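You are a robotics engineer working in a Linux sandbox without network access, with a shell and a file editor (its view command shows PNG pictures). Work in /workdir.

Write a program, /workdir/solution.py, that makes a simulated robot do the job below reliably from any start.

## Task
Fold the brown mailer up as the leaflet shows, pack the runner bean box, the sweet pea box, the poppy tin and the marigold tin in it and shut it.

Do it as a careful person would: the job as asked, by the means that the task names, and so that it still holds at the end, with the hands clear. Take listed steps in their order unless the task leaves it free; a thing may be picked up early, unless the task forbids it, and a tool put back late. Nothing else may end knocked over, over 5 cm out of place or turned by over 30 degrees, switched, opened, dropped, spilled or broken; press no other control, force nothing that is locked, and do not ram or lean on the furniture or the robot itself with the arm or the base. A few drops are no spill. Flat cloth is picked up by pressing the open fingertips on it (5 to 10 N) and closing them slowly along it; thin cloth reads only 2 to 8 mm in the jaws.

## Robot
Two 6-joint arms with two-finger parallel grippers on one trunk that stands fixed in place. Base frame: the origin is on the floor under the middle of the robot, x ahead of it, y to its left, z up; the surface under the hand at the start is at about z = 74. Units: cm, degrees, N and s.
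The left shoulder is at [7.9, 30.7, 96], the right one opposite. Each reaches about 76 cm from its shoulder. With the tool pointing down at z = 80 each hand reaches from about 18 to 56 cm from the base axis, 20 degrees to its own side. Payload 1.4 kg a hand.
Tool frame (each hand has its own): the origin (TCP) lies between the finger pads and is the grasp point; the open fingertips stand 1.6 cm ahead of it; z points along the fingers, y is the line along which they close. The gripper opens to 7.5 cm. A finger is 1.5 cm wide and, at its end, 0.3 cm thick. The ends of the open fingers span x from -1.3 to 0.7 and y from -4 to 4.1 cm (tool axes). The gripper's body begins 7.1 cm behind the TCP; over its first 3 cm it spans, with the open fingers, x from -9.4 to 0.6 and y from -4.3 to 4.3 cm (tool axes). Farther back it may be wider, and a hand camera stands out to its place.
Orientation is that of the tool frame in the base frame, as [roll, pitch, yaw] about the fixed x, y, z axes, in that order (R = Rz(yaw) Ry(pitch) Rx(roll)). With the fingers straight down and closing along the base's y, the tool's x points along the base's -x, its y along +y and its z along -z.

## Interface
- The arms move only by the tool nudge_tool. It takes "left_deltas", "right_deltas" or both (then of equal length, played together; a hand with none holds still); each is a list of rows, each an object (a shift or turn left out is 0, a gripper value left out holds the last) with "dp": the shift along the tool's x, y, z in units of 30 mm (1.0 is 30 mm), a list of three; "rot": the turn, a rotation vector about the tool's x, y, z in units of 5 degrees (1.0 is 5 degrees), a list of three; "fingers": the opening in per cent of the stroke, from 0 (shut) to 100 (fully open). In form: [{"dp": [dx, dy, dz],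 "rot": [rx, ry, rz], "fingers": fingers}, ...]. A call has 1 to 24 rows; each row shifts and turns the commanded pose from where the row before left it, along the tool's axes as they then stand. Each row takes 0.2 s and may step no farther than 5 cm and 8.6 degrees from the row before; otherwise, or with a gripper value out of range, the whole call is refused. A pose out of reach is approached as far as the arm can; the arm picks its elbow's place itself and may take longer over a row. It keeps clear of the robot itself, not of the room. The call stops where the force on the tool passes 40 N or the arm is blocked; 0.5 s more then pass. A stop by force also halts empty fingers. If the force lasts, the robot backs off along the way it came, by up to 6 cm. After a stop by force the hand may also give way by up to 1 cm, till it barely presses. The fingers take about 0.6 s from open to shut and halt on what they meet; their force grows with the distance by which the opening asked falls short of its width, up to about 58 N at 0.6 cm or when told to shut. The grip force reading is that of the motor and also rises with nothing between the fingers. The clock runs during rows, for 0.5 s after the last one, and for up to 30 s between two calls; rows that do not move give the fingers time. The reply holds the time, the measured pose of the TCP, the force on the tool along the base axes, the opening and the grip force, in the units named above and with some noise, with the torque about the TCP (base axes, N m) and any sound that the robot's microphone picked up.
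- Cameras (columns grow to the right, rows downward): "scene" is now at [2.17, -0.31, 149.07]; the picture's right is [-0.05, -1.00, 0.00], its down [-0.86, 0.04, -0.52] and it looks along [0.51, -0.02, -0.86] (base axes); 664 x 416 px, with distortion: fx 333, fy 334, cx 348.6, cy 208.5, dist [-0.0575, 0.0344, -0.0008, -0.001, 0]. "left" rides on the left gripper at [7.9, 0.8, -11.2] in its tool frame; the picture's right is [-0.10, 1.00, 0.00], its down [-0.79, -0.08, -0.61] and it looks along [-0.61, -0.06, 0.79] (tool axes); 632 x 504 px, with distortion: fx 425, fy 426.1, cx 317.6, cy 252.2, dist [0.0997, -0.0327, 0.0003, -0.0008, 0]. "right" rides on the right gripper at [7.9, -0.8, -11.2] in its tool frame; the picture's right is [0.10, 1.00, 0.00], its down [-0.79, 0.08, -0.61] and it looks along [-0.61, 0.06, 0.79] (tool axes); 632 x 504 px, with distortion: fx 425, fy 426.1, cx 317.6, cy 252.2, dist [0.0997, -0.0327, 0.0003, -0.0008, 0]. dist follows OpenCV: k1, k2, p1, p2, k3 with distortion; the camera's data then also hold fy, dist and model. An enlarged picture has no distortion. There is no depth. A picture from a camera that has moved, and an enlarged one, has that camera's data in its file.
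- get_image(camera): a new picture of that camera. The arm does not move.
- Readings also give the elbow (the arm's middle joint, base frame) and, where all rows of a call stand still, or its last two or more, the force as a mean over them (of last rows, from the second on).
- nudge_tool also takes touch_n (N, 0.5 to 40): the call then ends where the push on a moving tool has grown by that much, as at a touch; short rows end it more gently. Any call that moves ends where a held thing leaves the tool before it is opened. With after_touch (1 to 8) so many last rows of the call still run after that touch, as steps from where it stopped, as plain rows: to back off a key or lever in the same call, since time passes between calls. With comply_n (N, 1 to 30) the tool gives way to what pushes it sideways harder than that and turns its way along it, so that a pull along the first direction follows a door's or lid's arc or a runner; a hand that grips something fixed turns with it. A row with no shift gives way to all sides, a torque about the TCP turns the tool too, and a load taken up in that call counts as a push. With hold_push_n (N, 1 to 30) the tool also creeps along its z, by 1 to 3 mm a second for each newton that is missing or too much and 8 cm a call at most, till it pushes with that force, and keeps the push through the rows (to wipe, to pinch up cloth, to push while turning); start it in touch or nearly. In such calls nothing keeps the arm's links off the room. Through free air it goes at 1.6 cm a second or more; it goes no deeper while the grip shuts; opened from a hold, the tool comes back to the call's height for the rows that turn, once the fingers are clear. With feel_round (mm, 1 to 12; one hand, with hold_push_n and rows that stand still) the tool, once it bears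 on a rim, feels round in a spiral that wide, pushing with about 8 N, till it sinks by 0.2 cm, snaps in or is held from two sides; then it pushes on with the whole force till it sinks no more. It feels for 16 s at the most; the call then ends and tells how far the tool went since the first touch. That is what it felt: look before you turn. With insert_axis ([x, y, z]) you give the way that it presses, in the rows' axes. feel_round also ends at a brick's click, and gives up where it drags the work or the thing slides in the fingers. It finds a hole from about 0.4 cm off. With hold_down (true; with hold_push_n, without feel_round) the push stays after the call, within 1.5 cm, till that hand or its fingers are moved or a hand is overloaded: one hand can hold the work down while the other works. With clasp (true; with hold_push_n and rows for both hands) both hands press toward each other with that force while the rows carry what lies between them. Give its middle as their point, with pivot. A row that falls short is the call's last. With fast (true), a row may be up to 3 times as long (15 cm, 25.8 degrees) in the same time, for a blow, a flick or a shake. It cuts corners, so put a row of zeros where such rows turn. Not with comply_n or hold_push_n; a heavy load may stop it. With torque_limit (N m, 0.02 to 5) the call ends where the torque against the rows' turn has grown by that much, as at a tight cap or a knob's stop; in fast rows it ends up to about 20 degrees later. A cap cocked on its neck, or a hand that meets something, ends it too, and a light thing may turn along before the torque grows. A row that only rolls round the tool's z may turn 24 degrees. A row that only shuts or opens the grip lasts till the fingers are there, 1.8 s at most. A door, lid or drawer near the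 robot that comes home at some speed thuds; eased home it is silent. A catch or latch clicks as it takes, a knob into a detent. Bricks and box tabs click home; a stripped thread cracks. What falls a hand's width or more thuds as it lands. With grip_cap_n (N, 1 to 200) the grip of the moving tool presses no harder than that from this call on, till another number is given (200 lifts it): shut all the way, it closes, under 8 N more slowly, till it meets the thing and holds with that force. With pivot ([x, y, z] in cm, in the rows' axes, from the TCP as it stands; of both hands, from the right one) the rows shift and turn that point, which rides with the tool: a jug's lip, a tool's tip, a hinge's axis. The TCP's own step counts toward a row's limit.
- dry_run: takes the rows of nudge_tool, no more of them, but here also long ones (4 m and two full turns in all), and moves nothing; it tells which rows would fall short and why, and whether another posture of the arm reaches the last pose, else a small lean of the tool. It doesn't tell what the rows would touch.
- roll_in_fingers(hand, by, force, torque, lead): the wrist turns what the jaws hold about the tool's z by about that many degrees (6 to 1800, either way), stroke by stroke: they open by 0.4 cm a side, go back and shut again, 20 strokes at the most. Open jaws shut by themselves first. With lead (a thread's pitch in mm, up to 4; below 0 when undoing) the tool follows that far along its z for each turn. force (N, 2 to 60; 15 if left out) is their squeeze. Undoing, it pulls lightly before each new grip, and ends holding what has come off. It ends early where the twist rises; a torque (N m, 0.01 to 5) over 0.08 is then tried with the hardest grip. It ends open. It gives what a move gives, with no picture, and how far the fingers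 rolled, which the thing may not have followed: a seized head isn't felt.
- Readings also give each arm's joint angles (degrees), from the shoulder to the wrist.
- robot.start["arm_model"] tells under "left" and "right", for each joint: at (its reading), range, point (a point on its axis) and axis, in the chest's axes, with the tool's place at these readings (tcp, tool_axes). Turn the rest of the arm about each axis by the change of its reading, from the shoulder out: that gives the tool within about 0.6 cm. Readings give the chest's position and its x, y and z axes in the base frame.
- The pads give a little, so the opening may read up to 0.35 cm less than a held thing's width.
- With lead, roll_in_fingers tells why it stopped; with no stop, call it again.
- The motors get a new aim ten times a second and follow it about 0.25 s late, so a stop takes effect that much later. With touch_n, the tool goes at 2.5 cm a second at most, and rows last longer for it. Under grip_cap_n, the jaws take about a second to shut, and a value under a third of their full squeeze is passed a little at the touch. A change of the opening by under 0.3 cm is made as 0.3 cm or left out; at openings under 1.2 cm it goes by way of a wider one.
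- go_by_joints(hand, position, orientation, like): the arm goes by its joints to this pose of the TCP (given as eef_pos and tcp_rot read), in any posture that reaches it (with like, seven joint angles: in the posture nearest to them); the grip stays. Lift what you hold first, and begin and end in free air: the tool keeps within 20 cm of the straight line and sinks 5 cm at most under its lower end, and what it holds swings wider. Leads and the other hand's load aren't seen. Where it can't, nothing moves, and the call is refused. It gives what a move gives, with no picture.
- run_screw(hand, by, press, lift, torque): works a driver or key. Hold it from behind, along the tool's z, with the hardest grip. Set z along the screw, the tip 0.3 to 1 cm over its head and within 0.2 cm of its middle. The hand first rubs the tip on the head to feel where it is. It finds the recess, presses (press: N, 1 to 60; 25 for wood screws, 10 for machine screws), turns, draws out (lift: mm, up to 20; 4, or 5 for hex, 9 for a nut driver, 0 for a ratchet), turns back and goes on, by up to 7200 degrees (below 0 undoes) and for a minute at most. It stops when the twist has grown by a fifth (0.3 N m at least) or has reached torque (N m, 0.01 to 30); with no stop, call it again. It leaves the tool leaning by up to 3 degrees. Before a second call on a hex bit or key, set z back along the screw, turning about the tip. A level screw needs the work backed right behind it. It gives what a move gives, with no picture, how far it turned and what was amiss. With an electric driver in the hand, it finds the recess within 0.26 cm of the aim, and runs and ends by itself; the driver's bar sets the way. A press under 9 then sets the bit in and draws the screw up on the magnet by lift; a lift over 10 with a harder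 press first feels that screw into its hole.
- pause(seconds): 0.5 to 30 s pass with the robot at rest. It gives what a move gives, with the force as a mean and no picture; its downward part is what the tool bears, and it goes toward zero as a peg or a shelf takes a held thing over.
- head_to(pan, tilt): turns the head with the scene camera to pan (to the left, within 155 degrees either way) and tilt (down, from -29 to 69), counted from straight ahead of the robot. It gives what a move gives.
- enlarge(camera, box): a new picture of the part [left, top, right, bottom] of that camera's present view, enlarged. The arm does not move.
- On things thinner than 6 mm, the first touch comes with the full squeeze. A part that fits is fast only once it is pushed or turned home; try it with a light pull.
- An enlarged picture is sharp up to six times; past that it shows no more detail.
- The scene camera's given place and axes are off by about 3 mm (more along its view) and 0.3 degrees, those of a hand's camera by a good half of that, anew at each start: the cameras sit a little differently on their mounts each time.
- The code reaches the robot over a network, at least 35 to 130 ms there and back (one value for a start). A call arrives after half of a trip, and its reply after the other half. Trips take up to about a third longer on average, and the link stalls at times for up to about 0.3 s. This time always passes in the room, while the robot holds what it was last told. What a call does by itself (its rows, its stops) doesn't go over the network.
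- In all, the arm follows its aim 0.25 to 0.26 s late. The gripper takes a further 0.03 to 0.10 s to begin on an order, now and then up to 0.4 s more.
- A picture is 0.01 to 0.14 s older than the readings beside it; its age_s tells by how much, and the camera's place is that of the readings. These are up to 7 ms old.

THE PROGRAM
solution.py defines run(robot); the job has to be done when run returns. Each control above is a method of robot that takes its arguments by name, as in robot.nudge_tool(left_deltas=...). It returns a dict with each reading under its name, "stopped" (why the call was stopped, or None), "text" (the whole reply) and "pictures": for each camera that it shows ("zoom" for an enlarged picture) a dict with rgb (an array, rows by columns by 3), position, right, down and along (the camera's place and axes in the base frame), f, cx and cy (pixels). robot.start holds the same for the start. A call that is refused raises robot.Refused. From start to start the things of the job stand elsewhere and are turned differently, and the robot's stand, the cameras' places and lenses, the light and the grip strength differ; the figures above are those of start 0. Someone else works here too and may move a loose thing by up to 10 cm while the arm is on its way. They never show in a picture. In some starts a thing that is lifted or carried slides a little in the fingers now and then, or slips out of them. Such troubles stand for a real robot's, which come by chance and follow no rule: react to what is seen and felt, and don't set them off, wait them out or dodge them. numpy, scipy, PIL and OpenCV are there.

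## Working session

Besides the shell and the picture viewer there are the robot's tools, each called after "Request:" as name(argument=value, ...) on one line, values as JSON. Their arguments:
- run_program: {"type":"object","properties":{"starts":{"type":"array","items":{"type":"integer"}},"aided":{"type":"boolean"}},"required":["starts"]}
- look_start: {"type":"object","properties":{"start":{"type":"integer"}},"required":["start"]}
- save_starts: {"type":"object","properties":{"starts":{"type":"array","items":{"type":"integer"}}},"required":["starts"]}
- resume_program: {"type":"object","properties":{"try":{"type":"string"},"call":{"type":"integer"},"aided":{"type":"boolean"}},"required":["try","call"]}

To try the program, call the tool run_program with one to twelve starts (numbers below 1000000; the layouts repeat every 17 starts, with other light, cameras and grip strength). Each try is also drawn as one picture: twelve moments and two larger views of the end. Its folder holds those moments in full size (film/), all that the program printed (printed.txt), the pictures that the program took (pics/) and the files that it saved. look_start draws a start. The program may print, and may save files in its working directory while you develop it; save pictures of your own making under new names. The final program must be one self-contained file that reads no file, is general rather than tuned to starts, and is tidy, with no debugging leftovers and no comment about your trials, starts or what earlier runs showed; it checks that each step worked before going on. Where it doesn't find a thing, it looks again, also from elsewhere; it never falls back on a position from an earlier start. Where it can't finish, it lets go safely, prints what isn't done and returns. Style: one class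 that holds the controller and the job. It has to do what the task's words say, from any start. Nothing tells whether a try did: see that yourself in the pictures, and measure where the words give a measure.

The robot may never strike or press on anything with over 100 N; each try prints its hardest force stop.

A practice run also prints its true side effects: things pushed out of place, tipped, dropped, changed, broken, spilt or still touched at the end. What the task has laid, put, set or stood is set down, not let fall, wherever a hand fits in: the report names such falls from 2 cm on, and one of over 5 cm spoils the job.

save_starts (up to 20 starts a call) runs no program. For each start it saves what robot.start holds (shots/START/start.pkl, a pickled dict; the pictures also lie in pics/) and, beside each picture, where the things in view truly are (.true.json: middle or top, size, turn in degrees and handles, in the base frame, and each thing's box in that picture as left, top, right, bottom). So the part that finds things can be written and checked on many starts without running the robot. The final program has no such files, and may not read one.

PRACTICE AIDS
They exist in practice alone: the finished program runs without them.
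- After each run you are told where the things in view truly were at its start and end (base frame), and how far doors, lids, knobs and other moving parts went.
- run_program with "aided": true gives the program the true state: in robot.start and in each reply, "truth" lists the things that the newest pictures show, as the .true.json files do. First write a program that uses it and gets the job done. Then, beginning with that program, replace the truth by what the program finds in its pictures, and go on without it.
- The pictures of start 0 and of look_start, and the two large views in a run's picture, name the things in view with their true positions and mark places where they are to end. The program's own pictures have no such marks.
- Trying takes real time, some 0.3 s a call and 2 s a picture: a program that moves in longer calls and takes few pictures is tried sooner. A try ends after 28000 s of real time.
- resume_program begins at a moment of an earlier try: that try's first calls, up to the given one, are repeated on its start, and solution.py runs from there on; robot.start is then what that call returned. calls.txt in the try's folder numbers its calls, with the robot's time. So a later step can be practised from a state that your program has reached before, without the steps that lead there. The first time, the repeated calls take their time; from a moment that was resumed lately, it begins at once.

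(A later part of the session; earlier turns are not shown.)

```bash
cd /workdir; cat src/a_head.py src/b_motion.py
```

```text
"""Fold a roll-end mailer, pack four seed packs in it and shut it.

Lengths are in cm and angles in degrees. The mailer's own axes are u (along its
length), v (from the front wall to the lid) and w (up from the table).
"""
from collections import namedtuple
from itertools import product

import cv2
import numpy as np
from scipy.ndimage import map_coordinates
from scipy.optimize import least_squares
from scipy.spatial.transform import Rotation

X, Y, Z = np.eye(3)
DOWN = np.diag([-1.0, 1.0, -1.0])
HANDS = ("left", "right")
SIDE = {"left": -1, "right": 1}  # sign of u on each hand's side of the mailer
TABLE = 74.0
CARD = 0.28

TIP = np.array([-0.25, 0.0, 1.6])  # end of the shut fingers, in tool axes
JOINTS = [0, 1, 3, 4, 5, 6]
LINK_MASS = np.array([0.6, 1.45, 1.0, 0.45, 0.35, 1.0])
# Errors of an arm: joint zeros, mount, camera seat and sag per N m.
ERROR_MEAN = np.r_[np.zeros(18), 0.05, 0.03, 0.2, 0.35]
ERROR_SPREAD = np.r_[0.7, 0.7, 0.7, 3, 3, 3, [0.8] * 6, [0.17] * 6, 0.02, 0.03, 0.07, 0.15]
WRIST_PLAY = np.array([0, 0, 0, 0.15, 0.1, 0])
WRIST_BEND = 82
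STIFFNESS = np.array([70, 70, 70, 11, 9, 8])  # of the joints, N m per radian

HALF_BLANK = [
    (0, -10.38), (0.55, -10.53), (0.95, -10.92), (1.1, -11.45), (9.82, -11.45), (9.82, -11.27),
    (12.53, -11.05), (15, -9.66), (15, -6.35), (14.62, -5.96), (15.92, -5.82), (15.92, -5.4),
    (22.16, -5.08), (22.16, 5.08), (15.92, 5.4), (15.92, 5.82), (14.62, 5.96), (15, 6.38),
    (15, 9.73), (12.53, 11.09), (9.82, 11.27), (9.82, 11.5), (8.98, 11.5), (8.98, 11.7),
    (9.98, 11.92), (10.97, 12.48), (11.97, 13.47), (12.96, 14.85), (13.82, 16.39), (13.82, 20.1),
    (8.98, 21.8), (8.98, 22.49), (8.47, 22.49), (8.47, 25.5), (8.2, 26.5), (7.25, 27.4),
    (6.25, 27.68), (0, 27.68)]
OUTLINE = np.array(HALF_BLANK + [(-u, v) for u, v in HALF_BLANK[-2:0:-1]])
SLOTS = [np.array([(9.2, 1.78), (9.2, 4.16), (9.65, 4.16), (9.65, 1.78)])[::a * b] * (a, b)
         for a in (1, -1) for b in (1, -1)]
TABLE_HUE = np.array([-0.24, 0.22])  # log(R/G), log(G/B)

# Each panel's parent, a point on its crease, the way that it extends from there, and its
# corners in the flat blank. Of those in the middle only the half at +u is listed.
MIDDLE_PANELS = {
    "floor": (None, None, None, [(10.08, -5.65), (10.08, 5.65)]),
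    "front": ("floor", (0, -5.65), (0, -1), [(9.82, -11.45), (9.82, -5.65)]),
    "back": ("floor", (0, 5.65), (0, 1), [(9.82, 5.65), (9.82, 11.46)]),
    "lid": ("back", (0, 11.46), (0, 1), [(8.98, 11.46), (8.98, 22.46)]),
    "flap": ("lid", (0, 22.46), (0, 1),
             [(8.47, 22.46), (8.47, 25.5), (8.2, 26.5), (7.25, 27.4), (6.25, 27.68)])}
SIDE_PANELS = {
    "front ear": ("front", (9.75, 0), (1, 0), [(9.75, -11.27), (12.53, -11.05), (15, -9.66),
                                              (15, -6.35), (14.62, -5.96), (9.75, -5.96)]),
    "back ear": ("back", (9.75, 0), (1, 0), [(9.75, 5.96), (14.62, 5.96), (15, 6.38),
                                            (15, 9.73), (12.53, 11.09), (9.75, 11.27)]),
    "wing": ("lid", (8.95, 0), (1, 0), [(8.95, 11.7), (9.98, 11.92), (10.97, 12.48), (11.97, 13.47),
                                       (12.96, 14.85), (13.82, 16.39), (13.82, 20.1), (8.95, 21.8)]),
    "outer": ("floor", (10.08, 0), (1, 0), [(10.08, -5.82), (15.9, -5.82), (15.9, 5.82), (10.08, 5.82)]),
    "top": ("outer", (15.9, 0), (1, 0), [(15.9, -5.4), (16.57, -5.37), (16.57, 5.37), (15.9, 5.4)]),
    "inner": ("top", (16.57, 0), (1, 0), [(16.57, -5.37), (22.16, -5.08), (22.16, 5.08), (16.57, 5.37)])}
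Panel = namedtuple("Panel", "parent crease way corners")
PANELS = {name: Panel(parent, crease, way, np.array(half + [(-u, v) for u, v in half[::-1]]))
          for name, (parent, crease, way, half) in MIDDLE_PANELS.items()}
PANELS.update({
    f"{hand} {name}": Panel(parent if parent in MIDDLE_PANELS else f"{hand} {parent}",
                            (side * crease[0], 0), (side, 0), np.array(corners[::side]) * (side, 1))
    for hand, side in SIDE.items() for name, (parent, crease, _, corners) in SIDE_PANELS.items()})

# Where the fingertips are to be, how far open, and the force (N) that they are to exert.
Waypoint = namedtuple("Waypoint", "tip axes opening push", defaults=(None, None, np.zeros(3)))


class Unfinished(Exception):
    """A step of the job could not be done."""


def vec(*values):
    return np.array(values, float)


def unit(v):
    return np.asarray(v, float) / np.linalg.norm(v)


def sin(degrees):
    return np.sin(np.radians(degrees))


def cos(degrees):
    return np.cos(np.radians(degrees))


def wrap(degrees, period=360):
    return (degrees + period / 2) % period - period / 2


def turn(axis, degrees=1.0):
    """Rotation matrix about a unit axis, or for a rotation vector in degrees."""
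    return cv2.Rodrigues(np.radians(np.asarray(axis, float) * degrees))[0]


def turn_of(matrix):
    """Rotation vector, in degrees."""
    return Rotation.from_matrix(matrix).as_rotvec(degrees=True)


def frame(z, x):
    """Tool axes with the fingers along z and the camera's side toward x."""
    z = unit(z)
    x = unit(x - np.dot(x, z) * z)
    return np.column_stack([x, np.cross(z, x), z])


def folded(angles):
    """For each panel, the rotation and shift that take it from the flat blank to its place."""
    poses = {"floor": (np.eye(3), CARD / 2 * Z)}
    for name, (parent, crease, way, _) in PANELS.items():
        if parent:
            rotation, shift = poses[parent]
            bent = rotation @ turn((way[1], -way[0], 0), angles.get(name, 0))
            poses[name] = bent, shift + (rotation - bent)[:, :2] @ crease
    return poses


def camera_pose(picture):
    return picture["position"], np.column_stack([picture[k] for k in ("right", "down", "along")])


def posed(picture, position, axes):
    return dict(picture, position=position, right=axes[:, 0], down=axes[:, 1], along=axes[:, 2])


def project(picture, points):
    """Pixels of points; those far outside the view come out negative."""
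    d = np.asarray(points, float) - picture["position"]
    depth = d @ picture["along"]
    ahead = depth > 0.55 * np.linalg.norm(d, axis=-1)
    depth = np.where(ahead, depth, 1.0)
    x, y = d @ picture["right"] / depth, d @ picture["down"] / depth
    if "dist" in picture:
        k1, k2, p1, p2, k3 = picture["dist"]
        r2 = x * x + y * y
        gain = 1 + r2 * (k1 + r2 * (k2 + r2 * k3))
        x, y = (x * gain + 2 * p1 * x * y + p2 * (r2 + 2 * x * x),
                y * gain + 2 * p2 * x * y + p1 * (r2 + 2 * y * y))
    pixels = np.stack([picture["f"] * x + picture["cx"],
                       picture.get("fy", picture["f"]) * y + picture["cy"]], -1)
    return np.where(ahead[..., None], pixels, -99.0)


def in_view(picture, pixels, border=0):
    height, width = picture["rgb"].shape[:2]
    return np.all((pixels > border) & (pixels < vec(width, height) - 1 - border), axis=-1)


def sample(image, pixels):
    """Values of an image on a grid of pixels."""
    pixels = pixels.astype(np.float32)
    return cv2.remap(image.astype(np.float32), pixels[..., 0], pixels[..., 1], cv2.INTER_LINEAR)


def along_edges(polygon, gap=0.4):
    """Points along a counter-clockwise polygon, and the outward normals there."""
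    points, normals = [], []
    for a, b in zip(polygon, np.roll(polygon, -1, 0)):
        length = np.linalg.norm(b - a)
        count = int(length / gap + 0.2)
        for k in range(count):
            points.append(a + (b - a) * (k + 0.5) / count)
            normals.append(vec(b[1] - a[1], a[0] - b[0]) / length)
    return np.array(points), np.array(normals)


class MailerJob:
    """The controller of the two arms, and the job."""

    def __init__(self, robot):
        self.robot = robot
        self.reply = robot.start
        self.chain, self.camera_seat = {}, {}
        for hand in HANDS:
            model = robot.start["arm_model"][hand]
            chest = np.array(robot.start["chest position"])
            self.chain[hand] = dict(
                at=np.array(model["at"])[JOINTS], range=np.array(model["range"])[JOINTS],
                point=np.array(model["point"])[JOINTS] + chest,
                axis=np.array([unit(model["axis"][j]) for j in JOINTS]),
                tcp=model["tcp"] + chest,
                axes=Rotation.from_matrix(np.transpose(model["tool_axes"])).as_matrix())
            tcp, axes = self.reading(hand)
            position, view = camera_pose(robot.start["pictures"][hand])
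            self.camera_seat[hand] = axes.T @ (position - tcp), axes.T @ view
        self.lens = {hand: robot.start["pictures"][hand] for hand in HANDS}
        self.errors = {hand: ERROR_MEAN.copy() for hand in HANDS}
        self.command = {hand: self.reading(hand) for hand in HANDS}
        self.aim = {hand: Waypoint(*self.tip(hand)) for hand in HANDS}
        self.astray = False  # whether a cut move has left the commanded poses unknown
        self.scene_fix = np.zeros(3), np.eye(3)
        self.origin, self.axes, self.angles = None, None, {}

    # ----- Kinematics -----

    def forward(self, hand, angles):
        """TCP, tool axes, and the joints' points and axes, by the nominal model."""
        chain = self.chain[hand]
        rotation, shift = np.eye(3), np.zeros(3)
        points, axes = [], []
        for point, axis, angle in zip(chain["point"], chain["axis"], angles - chain["at"]):
            points.append(rotation @ point + shift)
            axes.append(rotation @ axis)
            rotation = rotation @ turn(axis, angle)
            shift = points[-1] - rotation @ point
        return (rotation @ chain["tcp"] + shift, rotation @ chain["axes"],
                np.array(points), np.array(axes))

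    def inverse(self, hand, tcp, axes, guess=None):
        """Joint angles for a pose, and by how many degrees they stay within their ranges."""
        chain = self.chain[hand]
        angles = vec(0, 40, 90, 30, 90, 0) if guess is None else np.array(guess, float)
        for _ in range(40):
            now, now_axes, points, joint_axes = self.forward(hand, angles)
            miss = np.r_[tcp - now, 15 * cv2.Rodrigues(axes @ now_axes.T)[0].ravel()]
            if np.linalg.norm(miss) < 0.01:
                low, high = chain["range"].T
                return angles, min(np.min(angles - low), np.min(high - angles))
            jacobian = np.vstack([np.cross(joint_axes, now - points).T, 15 * joint_axes.T])
            step = np.degrees(np.linalg.solve(jacobian.T @ jacobian + 0.3 * np.eye(6),
                                              jacobian.T @ miss))
            angles = angles + step * min(1, 25 / np.abs(step).max())
            angles[2] = max(angles[2], 1)
        return angles, -10 * np.linalg.norm(miss)

    def gravity_torques(self, hand, angles):
        tcp, axes, points, joint_axes = self.forward(hand, angles)
        centres = np.vstack([points[0], (points[1:4] + points[2:5]) / 2,
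                             tcp + axes @ (-4.4, 0, -16.6), tcp + axes @ (-4, 0, -8.5)])
        moments = [LINK_MASS[j:] @ (centres[j:] - points[j]) for j in range(6)]
        return 0.0981 * np.sum(np.cross(moments, -Z) * joint_axes, axis=1)

    def true_pose(self, hand, angles, errors=None, torques=None):
        """Where the TCP truly is at these joint readings."""
        errors = self.errors[hand] if errors is None else errors
        torques = self.gravity_torques(hand, angles) if torques is None else torques
        sag = np.r_[0, errors[18:], 0] * torques + WRIST_PLAY * np.tanh(torques / 0.05)
        tcp, axes, points, _ = self.forward(hand, angles + errors[:6] + sag)
        mount = turn(errors[9:12])
        return points[0] + errors[6:9] + mount @ (tcp - points[0]), mount @ axes

    def true_camera(self, hand, tcp, axes, errors=None):
        errors = self.errors[hand] if errors is None else errors
        position, view = self.camera_seat[hand]
        return tcp + axes @ (position + errors[12:15]), axes @ turn(errors[15:18]) @ view

    def reading(self, hand):
        return (np.array(self.reply[hand + "_eef_pos"]),
                Rotation.from_euler("xyz", self.reply[hand + "_tcp_rot"], degrees=True).as_matrix())

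    def joints(self, hand, pose=None):
        """Joint angles at a pose as it is read (the present one by default)."""
        guess = np.array(self.reply[hand + "_joint angles"])[JOINTS]
        return self.inverse(hand, *(pose or self.reading(hand)), guess)[0]

    def tip(self, hand, pose=None):
        """True place of the fingertips' middle, and the true tool axes."""
        tcp, axes = self.true_pose(hand, self.joints(hand, pose))
        return tcp + axes @ TIP, axes

    def jacobian(self, hand, angles):
        """How the tip moves with the joints, in m per radian."""
        tcp, axes, points, joint_axes = self.forward(hand, angles)
        return np.cross(joint_axes, tcp + axes @ TIP - points).T / 100

    def order_for(self, hand, tip, axes, push, angles):
        """The pose to command so that the tip truly gets there and pushes with that force.

        Where the wrist would bend too far, the hand leans as much as it must.
        """
        for _ in range(6):
            read, read_axes, _, joint_axes = self.forward(hand, angles)
            tcp, true_axes = self.true_pose(hand, angles)
            order = tip - axes @ TIP + read - tcp, read_axes @ true_axes.T @ axes
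            before, angles = angles, self.inverse(hand, *order, angles)[0]
            if angles[3] > WRIST_BEND + 1:
                axes = turn(joint_axes[3], 0.6 * (WRIST_BEND - angles[3])) @ axes
            elif np.abs(angles - before).max() < 1:
                break
        if push.any():
            give = np.degrees(push @ self.jacobian(hand, angles) / STIFFNESS)
            order = self.forward(hand, angles + give)[:2]
        return order, angles

    # ----- Motion -----

    def rows_through(self, ways, step, swing):
        """Cut the hands' waypoints into rows that they play together."""
        rows = {hand: [] for hand in ways}
        last = {hand: self.aim[hand] for hand in ways}
        for k in range(max(len(way) for way in ways.values())):
            legs, count = {}, 1
            for hand, way in ways.items():
                start, goal = last[hand], Waypoint(*way[min(k, len(way) - 1)])
                last[hand] = goal = goal._replace(
                    tip=start.tip if goal.tip is None else np.array(goal.tip, float),
                    axes=start.axes if goal.axes is None else goal.axes)
                spin = turn_of(start.axes.T @ goal.axes)
                legs[hand] = start, goal, spin
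                count = max(count, int(np.linalg.norm(goal.tip - start.tip) / step + 0.999),
                            int(np.linalg.norm(goal.push - start.push) / 3 + 0.999),
                            int(np.linalg.norm(spin) / swing + 0.999))
            for hand, (start, goal, spin) in legs.items():
                for part in np.arange(1, count + 1) / count:
                    opening = goal.opening
                    if opening is not None and start.opening is not None:
                        opening = start.opening + part * (opening - start.opening)
                    rows[hand].append(Waypoint(
                        start.tip + part * (goal.tip - start.tip), start.axes @ turn(spin, part),
                        opening, start.push + part * (goal.push - start.push)))
        return rows

    def move(self, ways, step=4.0, swing=8.0, **options):
        """Play waypoints for one hand or both. False if the move was cut short."""
        rows = self.rows_through(ways, step, swing)
        total = len(next(iter(rows.values())))
        for first in range(0, total, 24):
            deltas = {hand + "_deltas": self.deltas(hand, rows[hand][first:first + 24])
                      for hand in rows}
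            self.reply = self.robot.nudge_tool(**deltas, **options)
            self.trace(deltas)
            if self.reply["stopped"] or "out of reach" in self.reply["text"]:
                self.astray = True
                for hand in HANDS:
                    self.command[hand] = self.reading(hand)
                    self.aim[hand] = Waypoint(*self.tip(hand))
                return False
        return True

    def go(self, ways, **options):
        """A move that has to run to its end."""
        if not self.move(ways, **options):
            raise Unfinished("a move was cut short")

    def deltas(self, hand, rows):
        """The rows as steps from the commanded pose."""
        angles, steps = self.joints(hand, self.command[hand]), []
        for row in rows:
            (last, last_axes), aim = self.command[hand], self.aim[hand]
            shift, spin = np.zeros(3), np.zeros(3)
            if not all(np.allclose(row[k], aim[k]) for k in (0, 1, 3)):
                (order, axes), angles = self.order_for(hand, row.tip, row.axes, row.push, angles)
                shift, spin = last_axes.T @ (order - last), turn_of(last_axes.T @ axes)
                shift *= min(1, 4.9 / max(np.linalg.norm(shift), 1e-9))
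                spin *= min(1, 8.5 / max(np.linalg.norm(spin), 1e-9))
            steps.append({"dp": (shift / 3).tolist(), "rot": (spin / 5).tolist()})
            if row.opening is not None:
                steps[-1]["fingers"] = float(np.clip(row.opening / 7.5 * 100, 0, 100))
            self.command[hand] = last + last_axes @ shift, last_axes @ turn(spin)
            self.aim[hand] = row if row.opening is not None else row._replace(opening=aim.opening)
        return steps

    def settle(self, goals, tolerance=0.1, tries=3):
        """Bring free tips to their goals in spite of the joints' friction."""
        for _ in range(tries):
            misses = {hand: goal - self.tip(hand)[0] for hand, goal in goals.items()}
            ways = {hand: [(self.aim[hand][0] + 0.8 * miss, None)]
                    for hand, miss in misses.items() if np.linalg.norm(miss) > tolerance}
            if not ways:
                return
            self.move(ways)

    def lag(self, hand):
        """How far the tip stays from its aim: the push that it gives, as by a spring."""
        return self.tip(hand)[0] - self.aim[hand][0]

    def gap(self, hand):
        return self.reply[hand + "_finger_gap"]

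    def way_to(self, hand, tip, axes, opening=None):
        """Waypoints that take a free hand to a pose by its joints, without sinking on the way."""
        start, first = self.aim[hand], self.joints(hand, self.command[hand])
        guess = self.inverse(hand, tip - axes @ TIP, axes)[0]
        last = self.order_for(hand, tip, axes, np.zeros(3), guess)[1]
        count = int(np.abs(last - first).max() / 14) + 1
        way = []
        for part in np.arange(1, count) / count:
            tcp, turned = self.true_pose(hand, first + part * (last - first))
            place = tcp + turned @ TIP
            place[2] = max(place[2], start.tip[2] + part * (tip[2] - start.tip[2]))
            way.append(Waypoint(place, turned, opening))
        return way + [Waypoint(tip, axes, opening)]

    def park(self, *hands):
        """Draw the hands up and take them out of the scene camera's view."""
        hands = hands or HANDS
        low = [hand for hand in hands if self.aim[hand].tip[2] < TABLE + 12]
        if low:
            self.move({hand: [(np.r_[self.aim[hand].tip[:2], TABLE + 13], None)] for hand in low})
        self.move({hand: self.way_to(hand, vec(34, -42 * SIDE[hand], 92), DOWN) for hand in hands})
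        if self.astray and hands == HANDS:
            for hand in HANDS:
                self.command[hand] = vec(34, -42 * SIDE[hand], 93), DOWN
                self.reply = self.robot.go_by_joints(
                    hand=hand, position=self.command[hand][0].tolist(), orientation=[180, 0, 180])
                self.aim[hand] = Waypoint(*self.tip(hand, self.command[hand]))
            self.astray = False

    def at(self, u, v, w=0.0):
        """A point given in the mailer's axes."""
        return self.origin + self.axes @ vec(u, v, w)
```

```bash
cd /workdir; cat src/c_vision.py src/e_fold.py src/z_dev.py
```

```text
    # ----- Seeing the flat blank -----

    def scene(self, points=None, margin=3.0):
        """A picture from the head, enlarged round the given points."""
        shift, rotation = self.scene_fix

        def mended(picture):
            position, view = camera_pose(picture)
            return posed(picture, position + shift, rotation @ view)

        if points is None:
            self.overview = self.robot.get_image(camera="scene")["pictures"]["scene"]
            return mended(self.overview)
        corners = np.reshape(points, (-1, 1, 3)) + margin * np.vstack([np.eye(3), -np.eye(3)])
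        pixels = project(mended(self.overview), corners.reshape(-1, 3))
        size = vec(*self.overview["rgb"].shape[1::-1])
        box = np.r_[np.clip(pixels.min(0), 0, size - 40), np.clip(pixels.max(0), 40, size)]
        reply = self.robot.enlarge(camera="scene", box=[int(b) for b in box])
        return mended(reply["pictures"]["zoom"])

    def hand_view(self, hand):
        picture = self.robot.get_image(camera=hand)["pictures"][hand]
        return posed(picture, *self.true_camera(hand, *self.true_pose(hand, self.joints(hand))))

    @staticmethod
    def colours(picture):
        """Masks of the card and of the table, and every pixel's hue without the colour cast."""
        logs = np.log(cv2.GaussianBlur(picture["rgb"].astype(np.float32), (0, 0), 0.8) + 4)
        hue = logs[..., :2] - logs[..., 1:]
        some, centre = hue[::4, ::4].reshape(-1, 2), TABLE_HUE
        for radius in (0.12, 0.09, 0.06, 0.05):
            near = np.linalg.norm(some - centre, axis=1) < radius
            if near.sum() > 100:
                centre = some[near].mean(0)
        hue = hue - 0.8 * (centre - TABLE_HUE)
        table = np.linalg.norm(hue - TABLE_HUE, axis=2) < 0.11
        card = np.all((hue > (0.06, 0.14)) & (hue < (0.33, 0.5)), axis=2)
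        return card, table, hue

    def match_blank(self, picture, origin, axes, reach, turns, scale):
        """The blank's pose, near the given one, that best fits the picture's colours."""
        card, table, _ = self.colours(picture)
        half, span = int(30 * scale), int((30 + reach) * scale)
        middle = vec(0, 7, 0)
        grid = np.arange(-span, span + 1) / scale
        plane = np.dstack([*np.meshgrid(grid, grid), np.full((len(grid),) * 2, CARD)])
        seen = sample(card * 1.0 - table, project(picture, origin + (plane + middle) @ axes.T))
        found = []
        for angle in turns:
            shape = np.zeros((2 * half + 1,) * 2, np.uint8)
            corners = (OUTLINE - middle[:2]) @ turn(Z, angle)[:2, :2].T * scale + half
            cv2.fillPoly(shape, [np.round(corners * 8).astype(np.int32)], 1, shift=3)
            pattern = 2.0 * shape - cv2.dilate(shape, np.ones((int(4 * scale) + 1,) * 2, np.uint8))
            fit = cv2.matchTemplate(seen, pattern.astype(np.float32), cv2.TM_CCORR)
            _, score, _, place = cv2.minMaxLoc(fit)
            found.append((score, angle, (vec(*place) - (span - half)) / scale))
        _, angle, shift = max(found, key=lambda f: f[0])
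        turned = axes @ turn(Z, angle)
        return origin + axes @ (middle + np.r_[shift, 0]) - turned @ middle, turned

    @staticmethod
    def find_edges(picture, layers, points, normals, reach):
        """Look across each expected edge for the step from card to table."""
        red, card, table = layers
        pixels = project(picture, points)
        tangent = project(picture, points + 0.05 * np.cross(Z, normals)) - pixels
        across = tangent[:, ::-1] * (1, -1) / (np.linalg.norm(tangent, axis=1)[:, None] + 1e-9)
        outward = project(picture, points + 0.05 * normals) - pixels
        across *= np.sign(np.sum(across * outward, axis=1))[:, None]
        steps = np.arange(-reach - 6, reach + 6.01, 0.5)
        lines = (pixels[:, None] + steps[:, None] * across[:, None]).transpose(2, 0, 1)[::-1]
        level = map_coordinates(red, lines, order=1, mode="nearest")
        on_card, on_table = (map_coordinates(mask, lines, order=0) for mask in (card, table))
        drop = np.pad(level[:, :-2] - level[:, 2:], ((0, 0), (1, 1)))
        k = np.arange(12, len(steps) - 12)
        score = drop[:, k] * (on_card[:, k - 5] & on_card[:, k - 9]
                              & (on_table[:, k + 5] | on_table[:, k + 8] | on_table[:, k + 12]))
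        best, each = k[score.argmax(1)], np.arange(len(points))
        a, b, c = (drop[each, best + n] for n in (-1, 0, 1))
        offset = steps[best] + np.clip(0.25 * (a - c) / np.minimum(a - 2 * b + c, -1e-6), -0.5, 0.5)
        good = (score.max(1) > 6) & in_view(picture, pixels, 6)
        return good, pixels + offset[:, None] * across, across

    def fit_view(self, picture, origin, axes):
        """The camera's pose if the blank lies at the given one, and that pose's weight matrix."""
        card, table, _ = self.colours(picture)
        layers = cv2.GaussianBlur(picture["rgb"][..., 0].astype(np.float32), (0, 0), 0.7), card, table
        rough, rough_axes = self.match_blank(picture, origin, axes, 4, range(-8, 9, 2), 3)
        position, view = camera_pose(picture)
        position = origin + axes @ rough_axes.T @ (position - rough)
        view = axes @ rough_axes.T @ view
        points, normals = map(np.vstack, zip(*[along_edges(p) for p in [OUTLINE] + SLOTS]))
        points, normals = origin + CARD * Z + points @ axes[:, :2].T, normals @ axes[:, :2].T

        def camera(x):
            return posed(picture, position + x[:3], turn(x[3:]) @ view)

        x = np.zeros(6)
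        for reach in (25, 14, 7, 3, 2):
            good, edges, across = self.find_edges(camera(x), layers, points, normals, reach)
            if good.sum() < 60:
                return None
            fit = least_squares(
                lambda x: np.r_[np.sum((project(camera(x), points[good]) - edges[good])
                                       * across[good], axis=1), 0.1 * x],
                x, loss="cauchy", f_scale=max(reach / 5, 0.5))
            x = fit.x
        if np.mean(np.abs(fit.fun[:-6]) < 1) < 0.85:
            return None
        return camera_pose(camera(x)), fit.jac.T @ fit.jac

    def find_blank(self):
        """Locate the flat blank from the head; its known size also trues that camera."""
        for _ in range(3):
            origin, axes = self.match_blank(self.scene(), vec(36, 0, TABLE), np.eye(3), 32,
                                            range(0, 360, 6), 1)
            picture = self.scene(origin + OUTLINE @ axes[:, :2].T, 2)
            origin, axes = self.match_blank(picture, origin, axes, 3, range(-6, 7), 3)
            fitted = self.fit_view(picture, origin, axes)
            if fitted is None:
                continue
            (position, view), _ = fitted
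            given, given_view = camera_pose(picture)
            twist = turn(Z, turn_of(given_view @ view.T)[2])
            self.axes = twist @ axes
            self.origin = np.r_[(given + twist @ (origin - position))[:2], TABLE]
            if not self.scene_fix[0].any():
                self.scene_fix = (position - given)[2] * Z, twist @ view @ given_view.T
            return
        raise Unfinished("the flat mailer was not found")

    # ----- Calibrating the arms on the blank -----

    def is_free(self, hand, tip, axes, guess=None, floor=TABLE + 4):
        """Joint angles if the pose is in easy reach and clear of the table and the robot's stand."""
        tcp = tip - axes @ TIP
        camera, heel = tcp + axes @ (9, 0, -11), tcp + axes @ (-9, 0, -7)
        if min(camera[2], heel[2]) < floor + 2 or min(camera[0], heel[0]) < 23:
            return None
        angles, margin = self.inverse(hand, tcp, axes, guess)
        return angles if margin > 7 else None

    def calibration_poses(self, hand, count):
        """Varied poses from which the hand's camera sees much of the blank's outline."""
        rng = np.random.default_rng(0)
        outline = self.origin + along_edges(OUTLINE, 1.0)[0] @ self.axes[:, :2].T
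        poses = []
        for _ in range(3000):
            tip = vec(rng.uniform(30, 46), -SIDE[hand] * rng.uniform(-4, 26), rng.uniform(81, 87))
            axes = turn(np.r_[rng.uniform(-38, 38, 2), 0]) @ turn(Z, rng.uniform(-90, 90)) @ DOWN
            camera = posed(self.lens[hand], *self.true_camera(hand, tip - axes @ TIP, axes))
            pixels = project(camera, outline)
            pixels = pixels[in_view(camera, pixels, 10) & (pixels[:, 1] < 300)]
            if len(pixels) > 55 and np.sqrt(np.linalg.eigvalsh(np.cov(pixels.T))[0]) > 55:
                angles = self.is_free(hand, tip, axes)
                if angles is not None and np.all(np.abs(angles[3:] - (15, 90, 0)) < (60, 55, 85)):
                    poses.append((angles, tip, axes))
            if len(poses) == 60:
                break
        chosen = poses[:1]
        while len(chosen) < min(count, len(poses)):
            chosen.append(max(poses, key=lambda p: min(np.linalg.norm(p[0] - c[0]) for c in chosen)))
        return [pose[1:] for pose in sorted(chosen, key=lambda p: p[0][5])]

    def fit_errors(self, hand, views):
        """Fit the arm's errors to views (joint angles, camera pose, weight). Gives the worst miss."""
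        terms = []
        for angles, (position, view), weight in views:
            lever = np.eye(6)
            lever[:3, 3:] = np.radians(np.cross(np.eye(3), 16 * view[:, 2]).T)
            spread = lever @ np.linalg.inv(weight) @ lever.T + np.diag([0.05] * 3 + [0.1] * 3) ** 2
            terms.append((angles, self.gravity_torques(hand, angles), position, view, lever,
                          np.linalg.inv(np.linalg.cholesky(spread))))

        def misses(errors):
            out = [(errors - ERROR_MEAN) / ERROR_SPREAD]
            for angles, torques, position, view, lever, whiten in terms:
                pose = self.true_pose(hand, angles, errors, torques)
                at, axes = self.true_camera(hand, *pose, errors)
                spin = np.degrees(cv2.Rodrigues(axes @ view.T)[0].ravel())
                out.append(whiten @ lever @ np.r_[at - position, spin])
            return np.concatenate(out)

        fit = least_squares(misses, self.errors[hand], x_scale=10 * ERROR_SPREAD, max_nfev=8)
        self.errors[hand] = fit.x
        self.aim[hand] = Waypoint(*self.tip(hand, self.command[hand]))
        return np.linalg.norm(fit.fun[len(ERROR_MEAN):].reshape(-1, 6), axis=1)

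    def calibrate(self, hand, count=8):
        views = []
        for tip, axes in self.calibration_poses(hand, count):
            self.move({hand: [(tip, axes, 0), (tip, axes)]})
            fitted = self.fit_view(self.hand_view(hand), self.origin, self.axes)
            if fitted:
                views.append((self.joints(hand), *fitted))
        self.park(hand)
        misses = self.fit_errors(hand, views)
        self.log("calibrated", hand, len(views), misses.max().round(1))

    # ----- Folding -----

    def tool(self, toward_u, toward_v, camera_side=(0, -1)):
        """Tool axes with the fingers down, but tilted by these angles toward +u and +v."""
        slope = np.tan(np.radians([toward_u, toward_v]))
        return self.axes @ frame(np.r_[slope, -1], vec(*camera_side, 0))

    def on(self, panel, u, v, angles, axes=None, opening=None, press=0.0, shove=0.0, off=0.4):
        """A waypoint on a panel's outer face, at the place that is (u, v) in the flat blank.

        The panel is pressed the way that it folds, and shoved toward its crease.
        """
        rotation, shift = folded({**self.angles, **angles})[panel]
        push = rotation @ np.r_[-shove * vec(*PANELS[panel].way), press]
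        return Waypoint(self.at(*(rotation @ vec(u, v, -off) + shift)), axes, opening, self.axes @ push)

    @staticmethod
    def by_pad(point, outward):
        """The same waypoint for the pad of one open finger: the one on the outward side."""
        across = point.axes[:, 1] * np.sign(point.axes[:, 1] @ outward)
        return point._replace(tip=point.tip - across * point.opening / 2)

    def pinning(self, u, v, axes, force):
        """Waypoints that come down on flat card and pin it to the table."""
        return [(self.at(u, v, 1.6), axes, 0), (self.at(u, v, 0.5), axes, 0, -force * Z)]

    def raise_walls(self):
        """With the lid to one side: crease the front and back walls so that they stay up."""
        rear, fore = HANDS if self.axes[1, 1] > 0 else HANDS[::-1]
        near = -np.sign(self.axes[0, 0])
        u, outward = 3 * near, -self.axes[:, 1]

        def lean(angle):
            return self.tool(0, angle, (near, 0))

        def swung(angle, radius):
            return self.at(u, 5.65 - radius * cos(angle), radius * sin(angle))

        def edge(angle, radius=17.1, lift=0.0, shove=0.0):
            push = self.axes @ turn(X, -angle) @ vec(0, shove, lift)
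            return self.by_pad(Waypoint(swung(angle, radius), lean(8), 7.5, push), outward)

        # The floor swings up about the back crease, by the friction of a pad on the front edge.
        self.go({rear: [(self.at(u, 7.5, 8), lean(-50), 0)] + self.pinning(u, 7.5, lean(-50), 12),
                 fore: [edge(25, 20), edge(5, 18.3), edge(0, 18, -3)]})
        self.go({fore: [edge(0, 17.1, -3, 7)]}, step=1)
        self.go({fore: [edge(a, 17.1, 2.5, 7) for a in (5, 12, 22, 32, 45, 58, 70, 80)]}, step=2)
        self.go({fore: [edge(68, shove=5), edge(55, shove=4), edge(45), edge(36, 18.8),
                        edge(26, 25)]}, step=2.5)
        self.st("rocked")
        # It comes down again with the front wall on a finger, which then folds that wall over.
        self.go({fore: [(self.at(u, -15, 10), lean(8), 0), (self.at(u, -15, 3), lean(54)),
                        (self.at(u, -13, 1), None), (self.at(u, -9.3, 0.7), None)],
                 rear: [(self.at(u, 7.5, 0.5), None), (self.at(u, 7, 3), lean(-34)),
                        (self.at(u, 2.5, 5), None)]})
        self.go({rear: [(swung(a, 5.4), None) for a in (42, 22, 7)]
                 + [(self.at(u, 0, 0.5), None, 0, -18 * Z)]}, step=1)
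        self.go({fore: [self.on("front", u, -10.15, {"front": a}, lean(54 + a / 12), press=6.5)
                        for a in (15, 30, 50, 70, 90, 110, 125, 138)]}, step=1.5)
        self.go({fore: [self.on("front", u, -10.15, {"front": 139}, press=9, shove=5)]})
        self.st("front over", fore)
        # The folded front wall pins the mailer while the other hand goes round behind the lid.
        self.go({rear: [(self.at(u, 0.3, 0.5), None), (self.at(u, 4, 6), None),
                        (self.at(u, 14, 17), None), (self.at(u, 27, 17), None),
                        (self.at(u, 27, 8), lean(-50)), (self.at(u, 25, 2.5), lean(-56)),
                        (self.at(u, 15, 2.2), None)]})
        self.go({rear: [(self.at(u, 11, 2.6), None)]
                 + [self.on("back", u, 11.4, {"back": a}, press=min(a / 20, 5.5))
                    for a in (50, 75, 100, 120, 132, 142)]}, step=2)
        self.st("back over", rear)
        self.go({fore: [self.on("front", u, -10.15, {"front": 148}, press=14, shove=6)],
                 rear: [self.on("back", u, 11.4, {"back": 146}, press=8)]}, step=1)
        self.st("pressed", rear, fore)
        for _ in range(2):
            self.robot.pause(seconds=22)
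        self.go({rear: [self.on("back", u, 11.4, {"back": a}, off=0.5) for a in (135, 110, 85, 55)]
                 + [(self.at(u, 17, 5), lean(-50))]}, step=1.5)
        self.st("back free", rear)
        self.go({fore: [self.on("front", u, -10.15, {"front": a}, lean(54 + a / 12), off=0.5)
                        for a in (135, 110, 80, 55)] + [(self.at(u, -14, 6), lean(40))]}, step=2)
        self.st("walls")


    def easy(self, hand, tip, axes, guess=None):
        """Joint angles if the arm reaches this pose with ease and clear of the robot's stand."""
        tcp = tip - axes @ TIP
        camera = tcp + axes @ (9, 0, -12)
        if camera[2] < TABLE + 3 or (camera[0] < 20 and camera[2] < 95):
            return None
        angles, margin = self.inverse(hand, tcp, axes, guess)
        return angles if margin > 7 and angles[2] > 45 else None

    def carry_plans(self, origin, yaw):
        """Ways to take the mailer by its front wall toward a pose; the farthest going first."""
        spin = wrap(yaw - turn_of(self.axes)[2])
        wall, _ = folded(self.angles)["front"]
        plans = []
        for hand, u, side, lean in product(HANDS, (-6, -3, 3, 6), (1, -1), (-25, 0, 25)):
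            if (self.chain[hand]["point"][0] - self.origin) @ self.axes[:, 1] > -5:
                continue
            axes = self.axes @ wall @ turn(Z, lean) @ frame(Y, side * X)
            tip = self.on("front", u, -8.6, {}, off=0).tip
            way, angles = [], self.easy(hand, tip - 3 * axes[:, 2], axes)
            for part in np.linspace(0, 1, 9):
                swing = turn(Z, part * spin)
                pose = (self.origin + part * (origin - self.origin) + swing @ (tip - self.origin),
                        swing @ axes)
                if angles is None or (angles := self.easy(hand, *pose, angles)) is None:
                    break
                way.append(Waypoint(*pose))
            across = (way[0].tip[1] * SIDE[hand] if way else 0)
            plans.append((len(way) - 0.02 * (abs(u) + abs(lean) / 5 + across), hand, way))
        return sorted(plans, key=lambda plan: -plan[0])

    def carry(self, origin, yaw):
        _, hand, way = self.carry_plans(origin, yaw)[0]
        first, last = way[0], way[-1]
        self.log("carry", hand, len(way))
        self.go({hand: self.way_to(hand, first.tip - 7 * first.axes[:, 2], first.axes, 4) + [first]})
        self.go({hand: [(None, None, 0)]}, grip_cap_n=20)
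        self.go({hand: [(point.tip + 0.4 * Z, point.axes) for point in way] + [last]}, step=2, swing=5)
        self.go({hand: [(None, None, 3), (None, None, 3), (last.tip - 7 * last.axes[:, 2], None)]},
                grip_cap_n=200)
        self.park(hand)

    def pin_floor(self, hand, u, force=16):
        """Reach into the mailer and pin its floor."""
        axes = self.tool(-30 * SIDE[hand], 27)
        self.go({hand: self.way_to(hand, self.at(u, -0.7, 1.6) - 10 * axes[:, 2], axes, 0)
                 + self.pinning(u, -0.7, axes, force)})

    def unpin(self, hand):
        tip, axes = self.aim[hand][:2]
        self.go({hand: [(tip, axes), (tip - 12 * axes[:, 2], axes)]})

    def fold_ears(self, hand):
        """Bend both ears of one side well past square, so that they stay turned in."""
        side = SIDE[hand]
        # The ear's angle, and how far the hand leans out and toward the robot there.
        leans = {"back": ([0, 60, 90, 145], [50, 45, 40, 25], [0, 15, 28, 38]),
                 "front": ([0, 60, 90, 145], [15, 30, 35, 38], [32, 20, 10, 0])}
        for ear, v, most in (("back", 7.8, 157), ("front", -7.8, 144)):
            name, (stages, out, back) = f"{hand} {ear} ear", leans[ear]

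            def behind(angle, press=0.0, u=13.8):
                axes = self.tool(-side * np.interp(angle, stages, out), np.interp(angle, stages, back))
                return self.on(name, side * u, v, {name: angle}, axes, 0, press)

            first = behind(-22, u=19) if ear == "back" else behind(-25)
            self.go({hand: self.way_to(hand, first.tip + 8 * Z, first.axes, 0) + [first, behind(-25)]})
            self.go({hand: [behind(a, min(a / 10, 2.3)) for a in (0, 25, 50, 75, 100, 120, 140, most)]}, step=1.5)
            self.robot.pause(seconds=12)
            self.st(name, hand)
            self.go({hand: [behind(a) for a in (135, 115, 95, 65)]}, step=1)
            self.go({hand: [(self.at(side * 16, np.sign(v) * 3, 7), None)]})
            self.st("free")

    def square_walls(self, hand):
        """Nudge the back and front walls upright, from where folding the ears has left them."""
        side = SIDE[hand]

        def back(angle, press=0.0, u=8.3):
            return self.on("back", side * u, 9.4, {"back": angle}, self.tool(-62 * side, -6), 0, press, off=0.9)

        def front(angle, press=0.0):
            return self.on("front", side * 4, -9.6, {"front": angle}, self.tool(-25 * side, 25, (side, -1)), 0, press)

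        self.go({hand: self.way_to(hand, self.at(side * 19, 3, 7), back(0).axes, 0) + [back(50, u=16), back(50)]})
        self.go({hand: [back(70), back(92, 3.5)]}, step=1)
        self.st("back square", hand)
        self.go({hand: [back(90), back(70)]}, step=0.5)
        self.go({hand: [back(65, u=16), (self.at(side * 17, -4, 9), front(0).axes), (front(45).tip + 7 * Z, None),
                        front(45)]})
        self.go({hand: [front(70), front(91, 2)]}, step=1)
        self.st("front square", hand)
        self.go({hand: [front(70)]}, step=0.6)
        self.go({hand: [(front(55).tip + 8 * Z, None)]})
        self.st("square")

    def on_inner(self, hand, outer, bend, u, *more, **named):
        """A waypoint on a side's inner wall, with the outer wall up and the two bent so far."""
        angles = {f"{hand} outer": outer, f"{hand} top": bend / 2, f"{hand} inner": bend / 2}
        return self.on(f"{hand} inner", SIDE[hand] * u, 0, angles, *more, **named)

    def curl_side(self, hand):
        """Bend the end of a side's flat strip up, by the friction of a pad on its edge."""
        side = SIDE[hand]
        axes = self.tool(-12 * side, 3)

        def edge(bend, u=22.1, lift=0.0, shove=0.0):
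            return self.by_pad(self.on_inner(hand, 0, bend, u, axes, 3.6, lift, shove, off=0.14),
                               side * self.axes[:, 0])

        self.go({hand: self.way_to(hand, *edge(60, 27)[:3]) + [edge(12, 23.6), edge(0, 23.2, -3)]})
        self.go({hand: [edge(0, 22.1, -2, 8)]}, step=1)
        self.go({hand: [edge(b, 22, 2.5, n) for b, n in ((12, 8), (25, 8), (40, 7), (55, 6), (68, 5))]}, step=1.5)
        self.st("lifted", hand)
        self.go({hand: [edge(55, 22, 0, 2), edge(40), edge(28, 22.7), edge(25, 25)]}, step=1.5)
        self.st("let go", hand)

    def roll_side(self, hand):
        side = SIDE[hand]
        inward = -side * self.axes[:, 0]

        def behind(outer, bend, lean, opening, press=0.0, u=19.8, off=0.2):
            return self.by_pad(self.on_inner(hand, outer, bend, u, self.tool(-side * lean, 22),
                                             opening, press, off=off), inward)

        low = self.tool(-side * 48, 10)
        self.go({hand: [(self.at(side * 25, 0, 6), None), (self.at(side * 25, 0, 6), low, 0),
                        (self.at(side * 23, 0, 0.9), low), (self.at(side * 20.3, 0, 0.9), low)]})
        self.go({hand: [behind(0, 35, 48, 0, 1), behind(15, 35, 45, 1.5, 2), behind(40, 35, 38, 5, 2),
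                        behind(65, 35, 33, 7.5, 2), behind(90, 35, 30, 7.5, 2)]}, step=0.8)
        self.st("up", hand)
        self.go({hand: [behind(90, 60, 30, 7.5, 4), behind(90, 90, 22, 7.5, 3.5, 20.3),
                        behind(90, 115, 14, 7, 3.5, 20.6)]}, step=1)
        self.st("over", hand)
        upright = self.tool(0, 22)
        for gap, w, down in ((4.6, 2.8, 2), (3.2, 1.6, 4), (2.3, 1.1, 4)):
            self.go({hand: [(self.at(side * (10.2 - gap / 2), 0, w), upright, gap, 2 * inward - down * Z)]}, step=0.6)
            self.st("gap %.1f" % gap, hand)
        self.move({hand: [(self.at(side * 9.6, 0, 1.2), upright, 0, 2 * inward), (None, None, 0, 2 * inward)]}, step=0.3)
        self.st("pinched %.2f" % self.gap(hand), hand)
    # ----- development only -----
    calls = 0
    astray = False
    shots = 0
    truth = None
    def log(self, *a): print('[%.0f]' % self.reply['time'], *a, flush=True)
    def trace(self, deltas):
        self.note(self.reply)
        extra=[l[:110] for l in self.reply['text'].split('\n') if not l.startswith(('time','left_','right_','chest','head','left joints','right joints')) and 'as much as was asked' not in l and 'stops so far' not in l]
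        if extra: self.log('!!', extra)
    def note(self, r):
        if self.truth is None: self.truth = {}
        for t in r.get('truth', []): self.truth[t['name'].replace('brown mailer ', '')] = dict(t, when=self.robot.n)
    def true_angles(self):
        return {''.join(w[0] for w in k.split()): round(t['now']) for k, t in self.truth.items() if 'now' in t and abs(t['now']) > 1.5 and t['when'] >= self.robot.n - 1}
    def show(self, tag, *hands):
        m = self.truth.get('brown mailer', {})
        self.log(tag, *['%s uvw %s lag %s' % (h[0], (self.axes.T @ (self.tip(h)[0] - self.origin)).round(1), (self.axes.T @ self.lag(h)).round(1)) for h in hands], str(self.true_angles()).replace("'", ''), self.where())
    angles = {}
    def st(self, tag, *hands):
        self.log(tag,str(self.true_angles()).replace("'",'').replace(': ',':').replace(', ',' '),*['%s(%.1f %.1f %.1f) F(%.0f %.0f %.0f)'%(h[0],*(self.axes.T@(self.tip(h)[0]-self.origin)),*(self.axes.T@self.reply[h+'_ft_force'])) for h in hands],self.where())
    def sync(self):
        m=self.truth['brown mailer']; self.origin=vec(*m['centre'][:2],TABLE); self.axes=turn(Z,m['yaw']); self.angles=self.truth_angles()
    def truth_angles(self):
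        N={'front wall':'front','back wall':'back','tuck flap':'flap'}
        return {N.get(k,k).replace('lid wing','wing').replace('wall top','top').replace(' wall',''):t['now'] for k,t in self.truth.items() if 'now' in t}
    def where(self):
        m = self.truth['brown mailer']; d = self.axes.T @ (m['centre'] - self.origin)
        return 'box %.1f %.1f %.1f/%.0f%s' % (*d, wrap(m['yaw'] - turn_of(self.axes)[2]), ' tilt %s' % m['tilt'] if m['tilt'] else '')
    def snap(self, name, where=(0, 3, 3), r=16):
        if isinstance(where, str):
            p = self.hand_view(where)
        else:
            p = self.scene([self.at(*where)], r)
        self.shots += 1; cv2.imwrite('s%02d_%s.png' % (self.shots, name), p['rgb'][:, :, ::-1]); return p
    def save(self, name):
        import pickle, os
        d = {k: v for k, v in self.__dict__.items() if k != 'robot'}; d['aim'] = {h: tuple(a) for h, a in self.aim.items()}
        pickle.dump((d, self.robot.n), open(name + '.ck', 'wb')); self.log('CHECKPOINT', name, os.path.basename(os.getcwd()), 'call', self.robot.n)
    @classmethod
    def load(cls, robot, path):
        import pickle
        d, n = pickle.load(open('/workdir/runs/' + path + '.ck', 'rb')); j = cls.__new__(cls); j.__dict__.update(d); j.robot = Spy(robot, j); j.robot.n = n; j.shots = 0; j.aim = {h: Waypoint(*a) for h, a in j.aim.items()}; return j
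    @classmethod
    def fresh(cls, robot):
        j = cls(robot); j.robot = Spy(robot, j); j.note(robot.start); return j

class Spy:
    def __init__(s, r, j): s.r = r; s.n = 0; s.j = j; s.start = r.start; s.Refused = r.Refused
    def __getattr__(s, k):
        def f(**kw):
            out = getattr(s.r, k)(**kw); s.n += 1; s.j.note(out); return out
        return f
np.set_printoptions(precision=2, suppress=True, linewidth=220)
```

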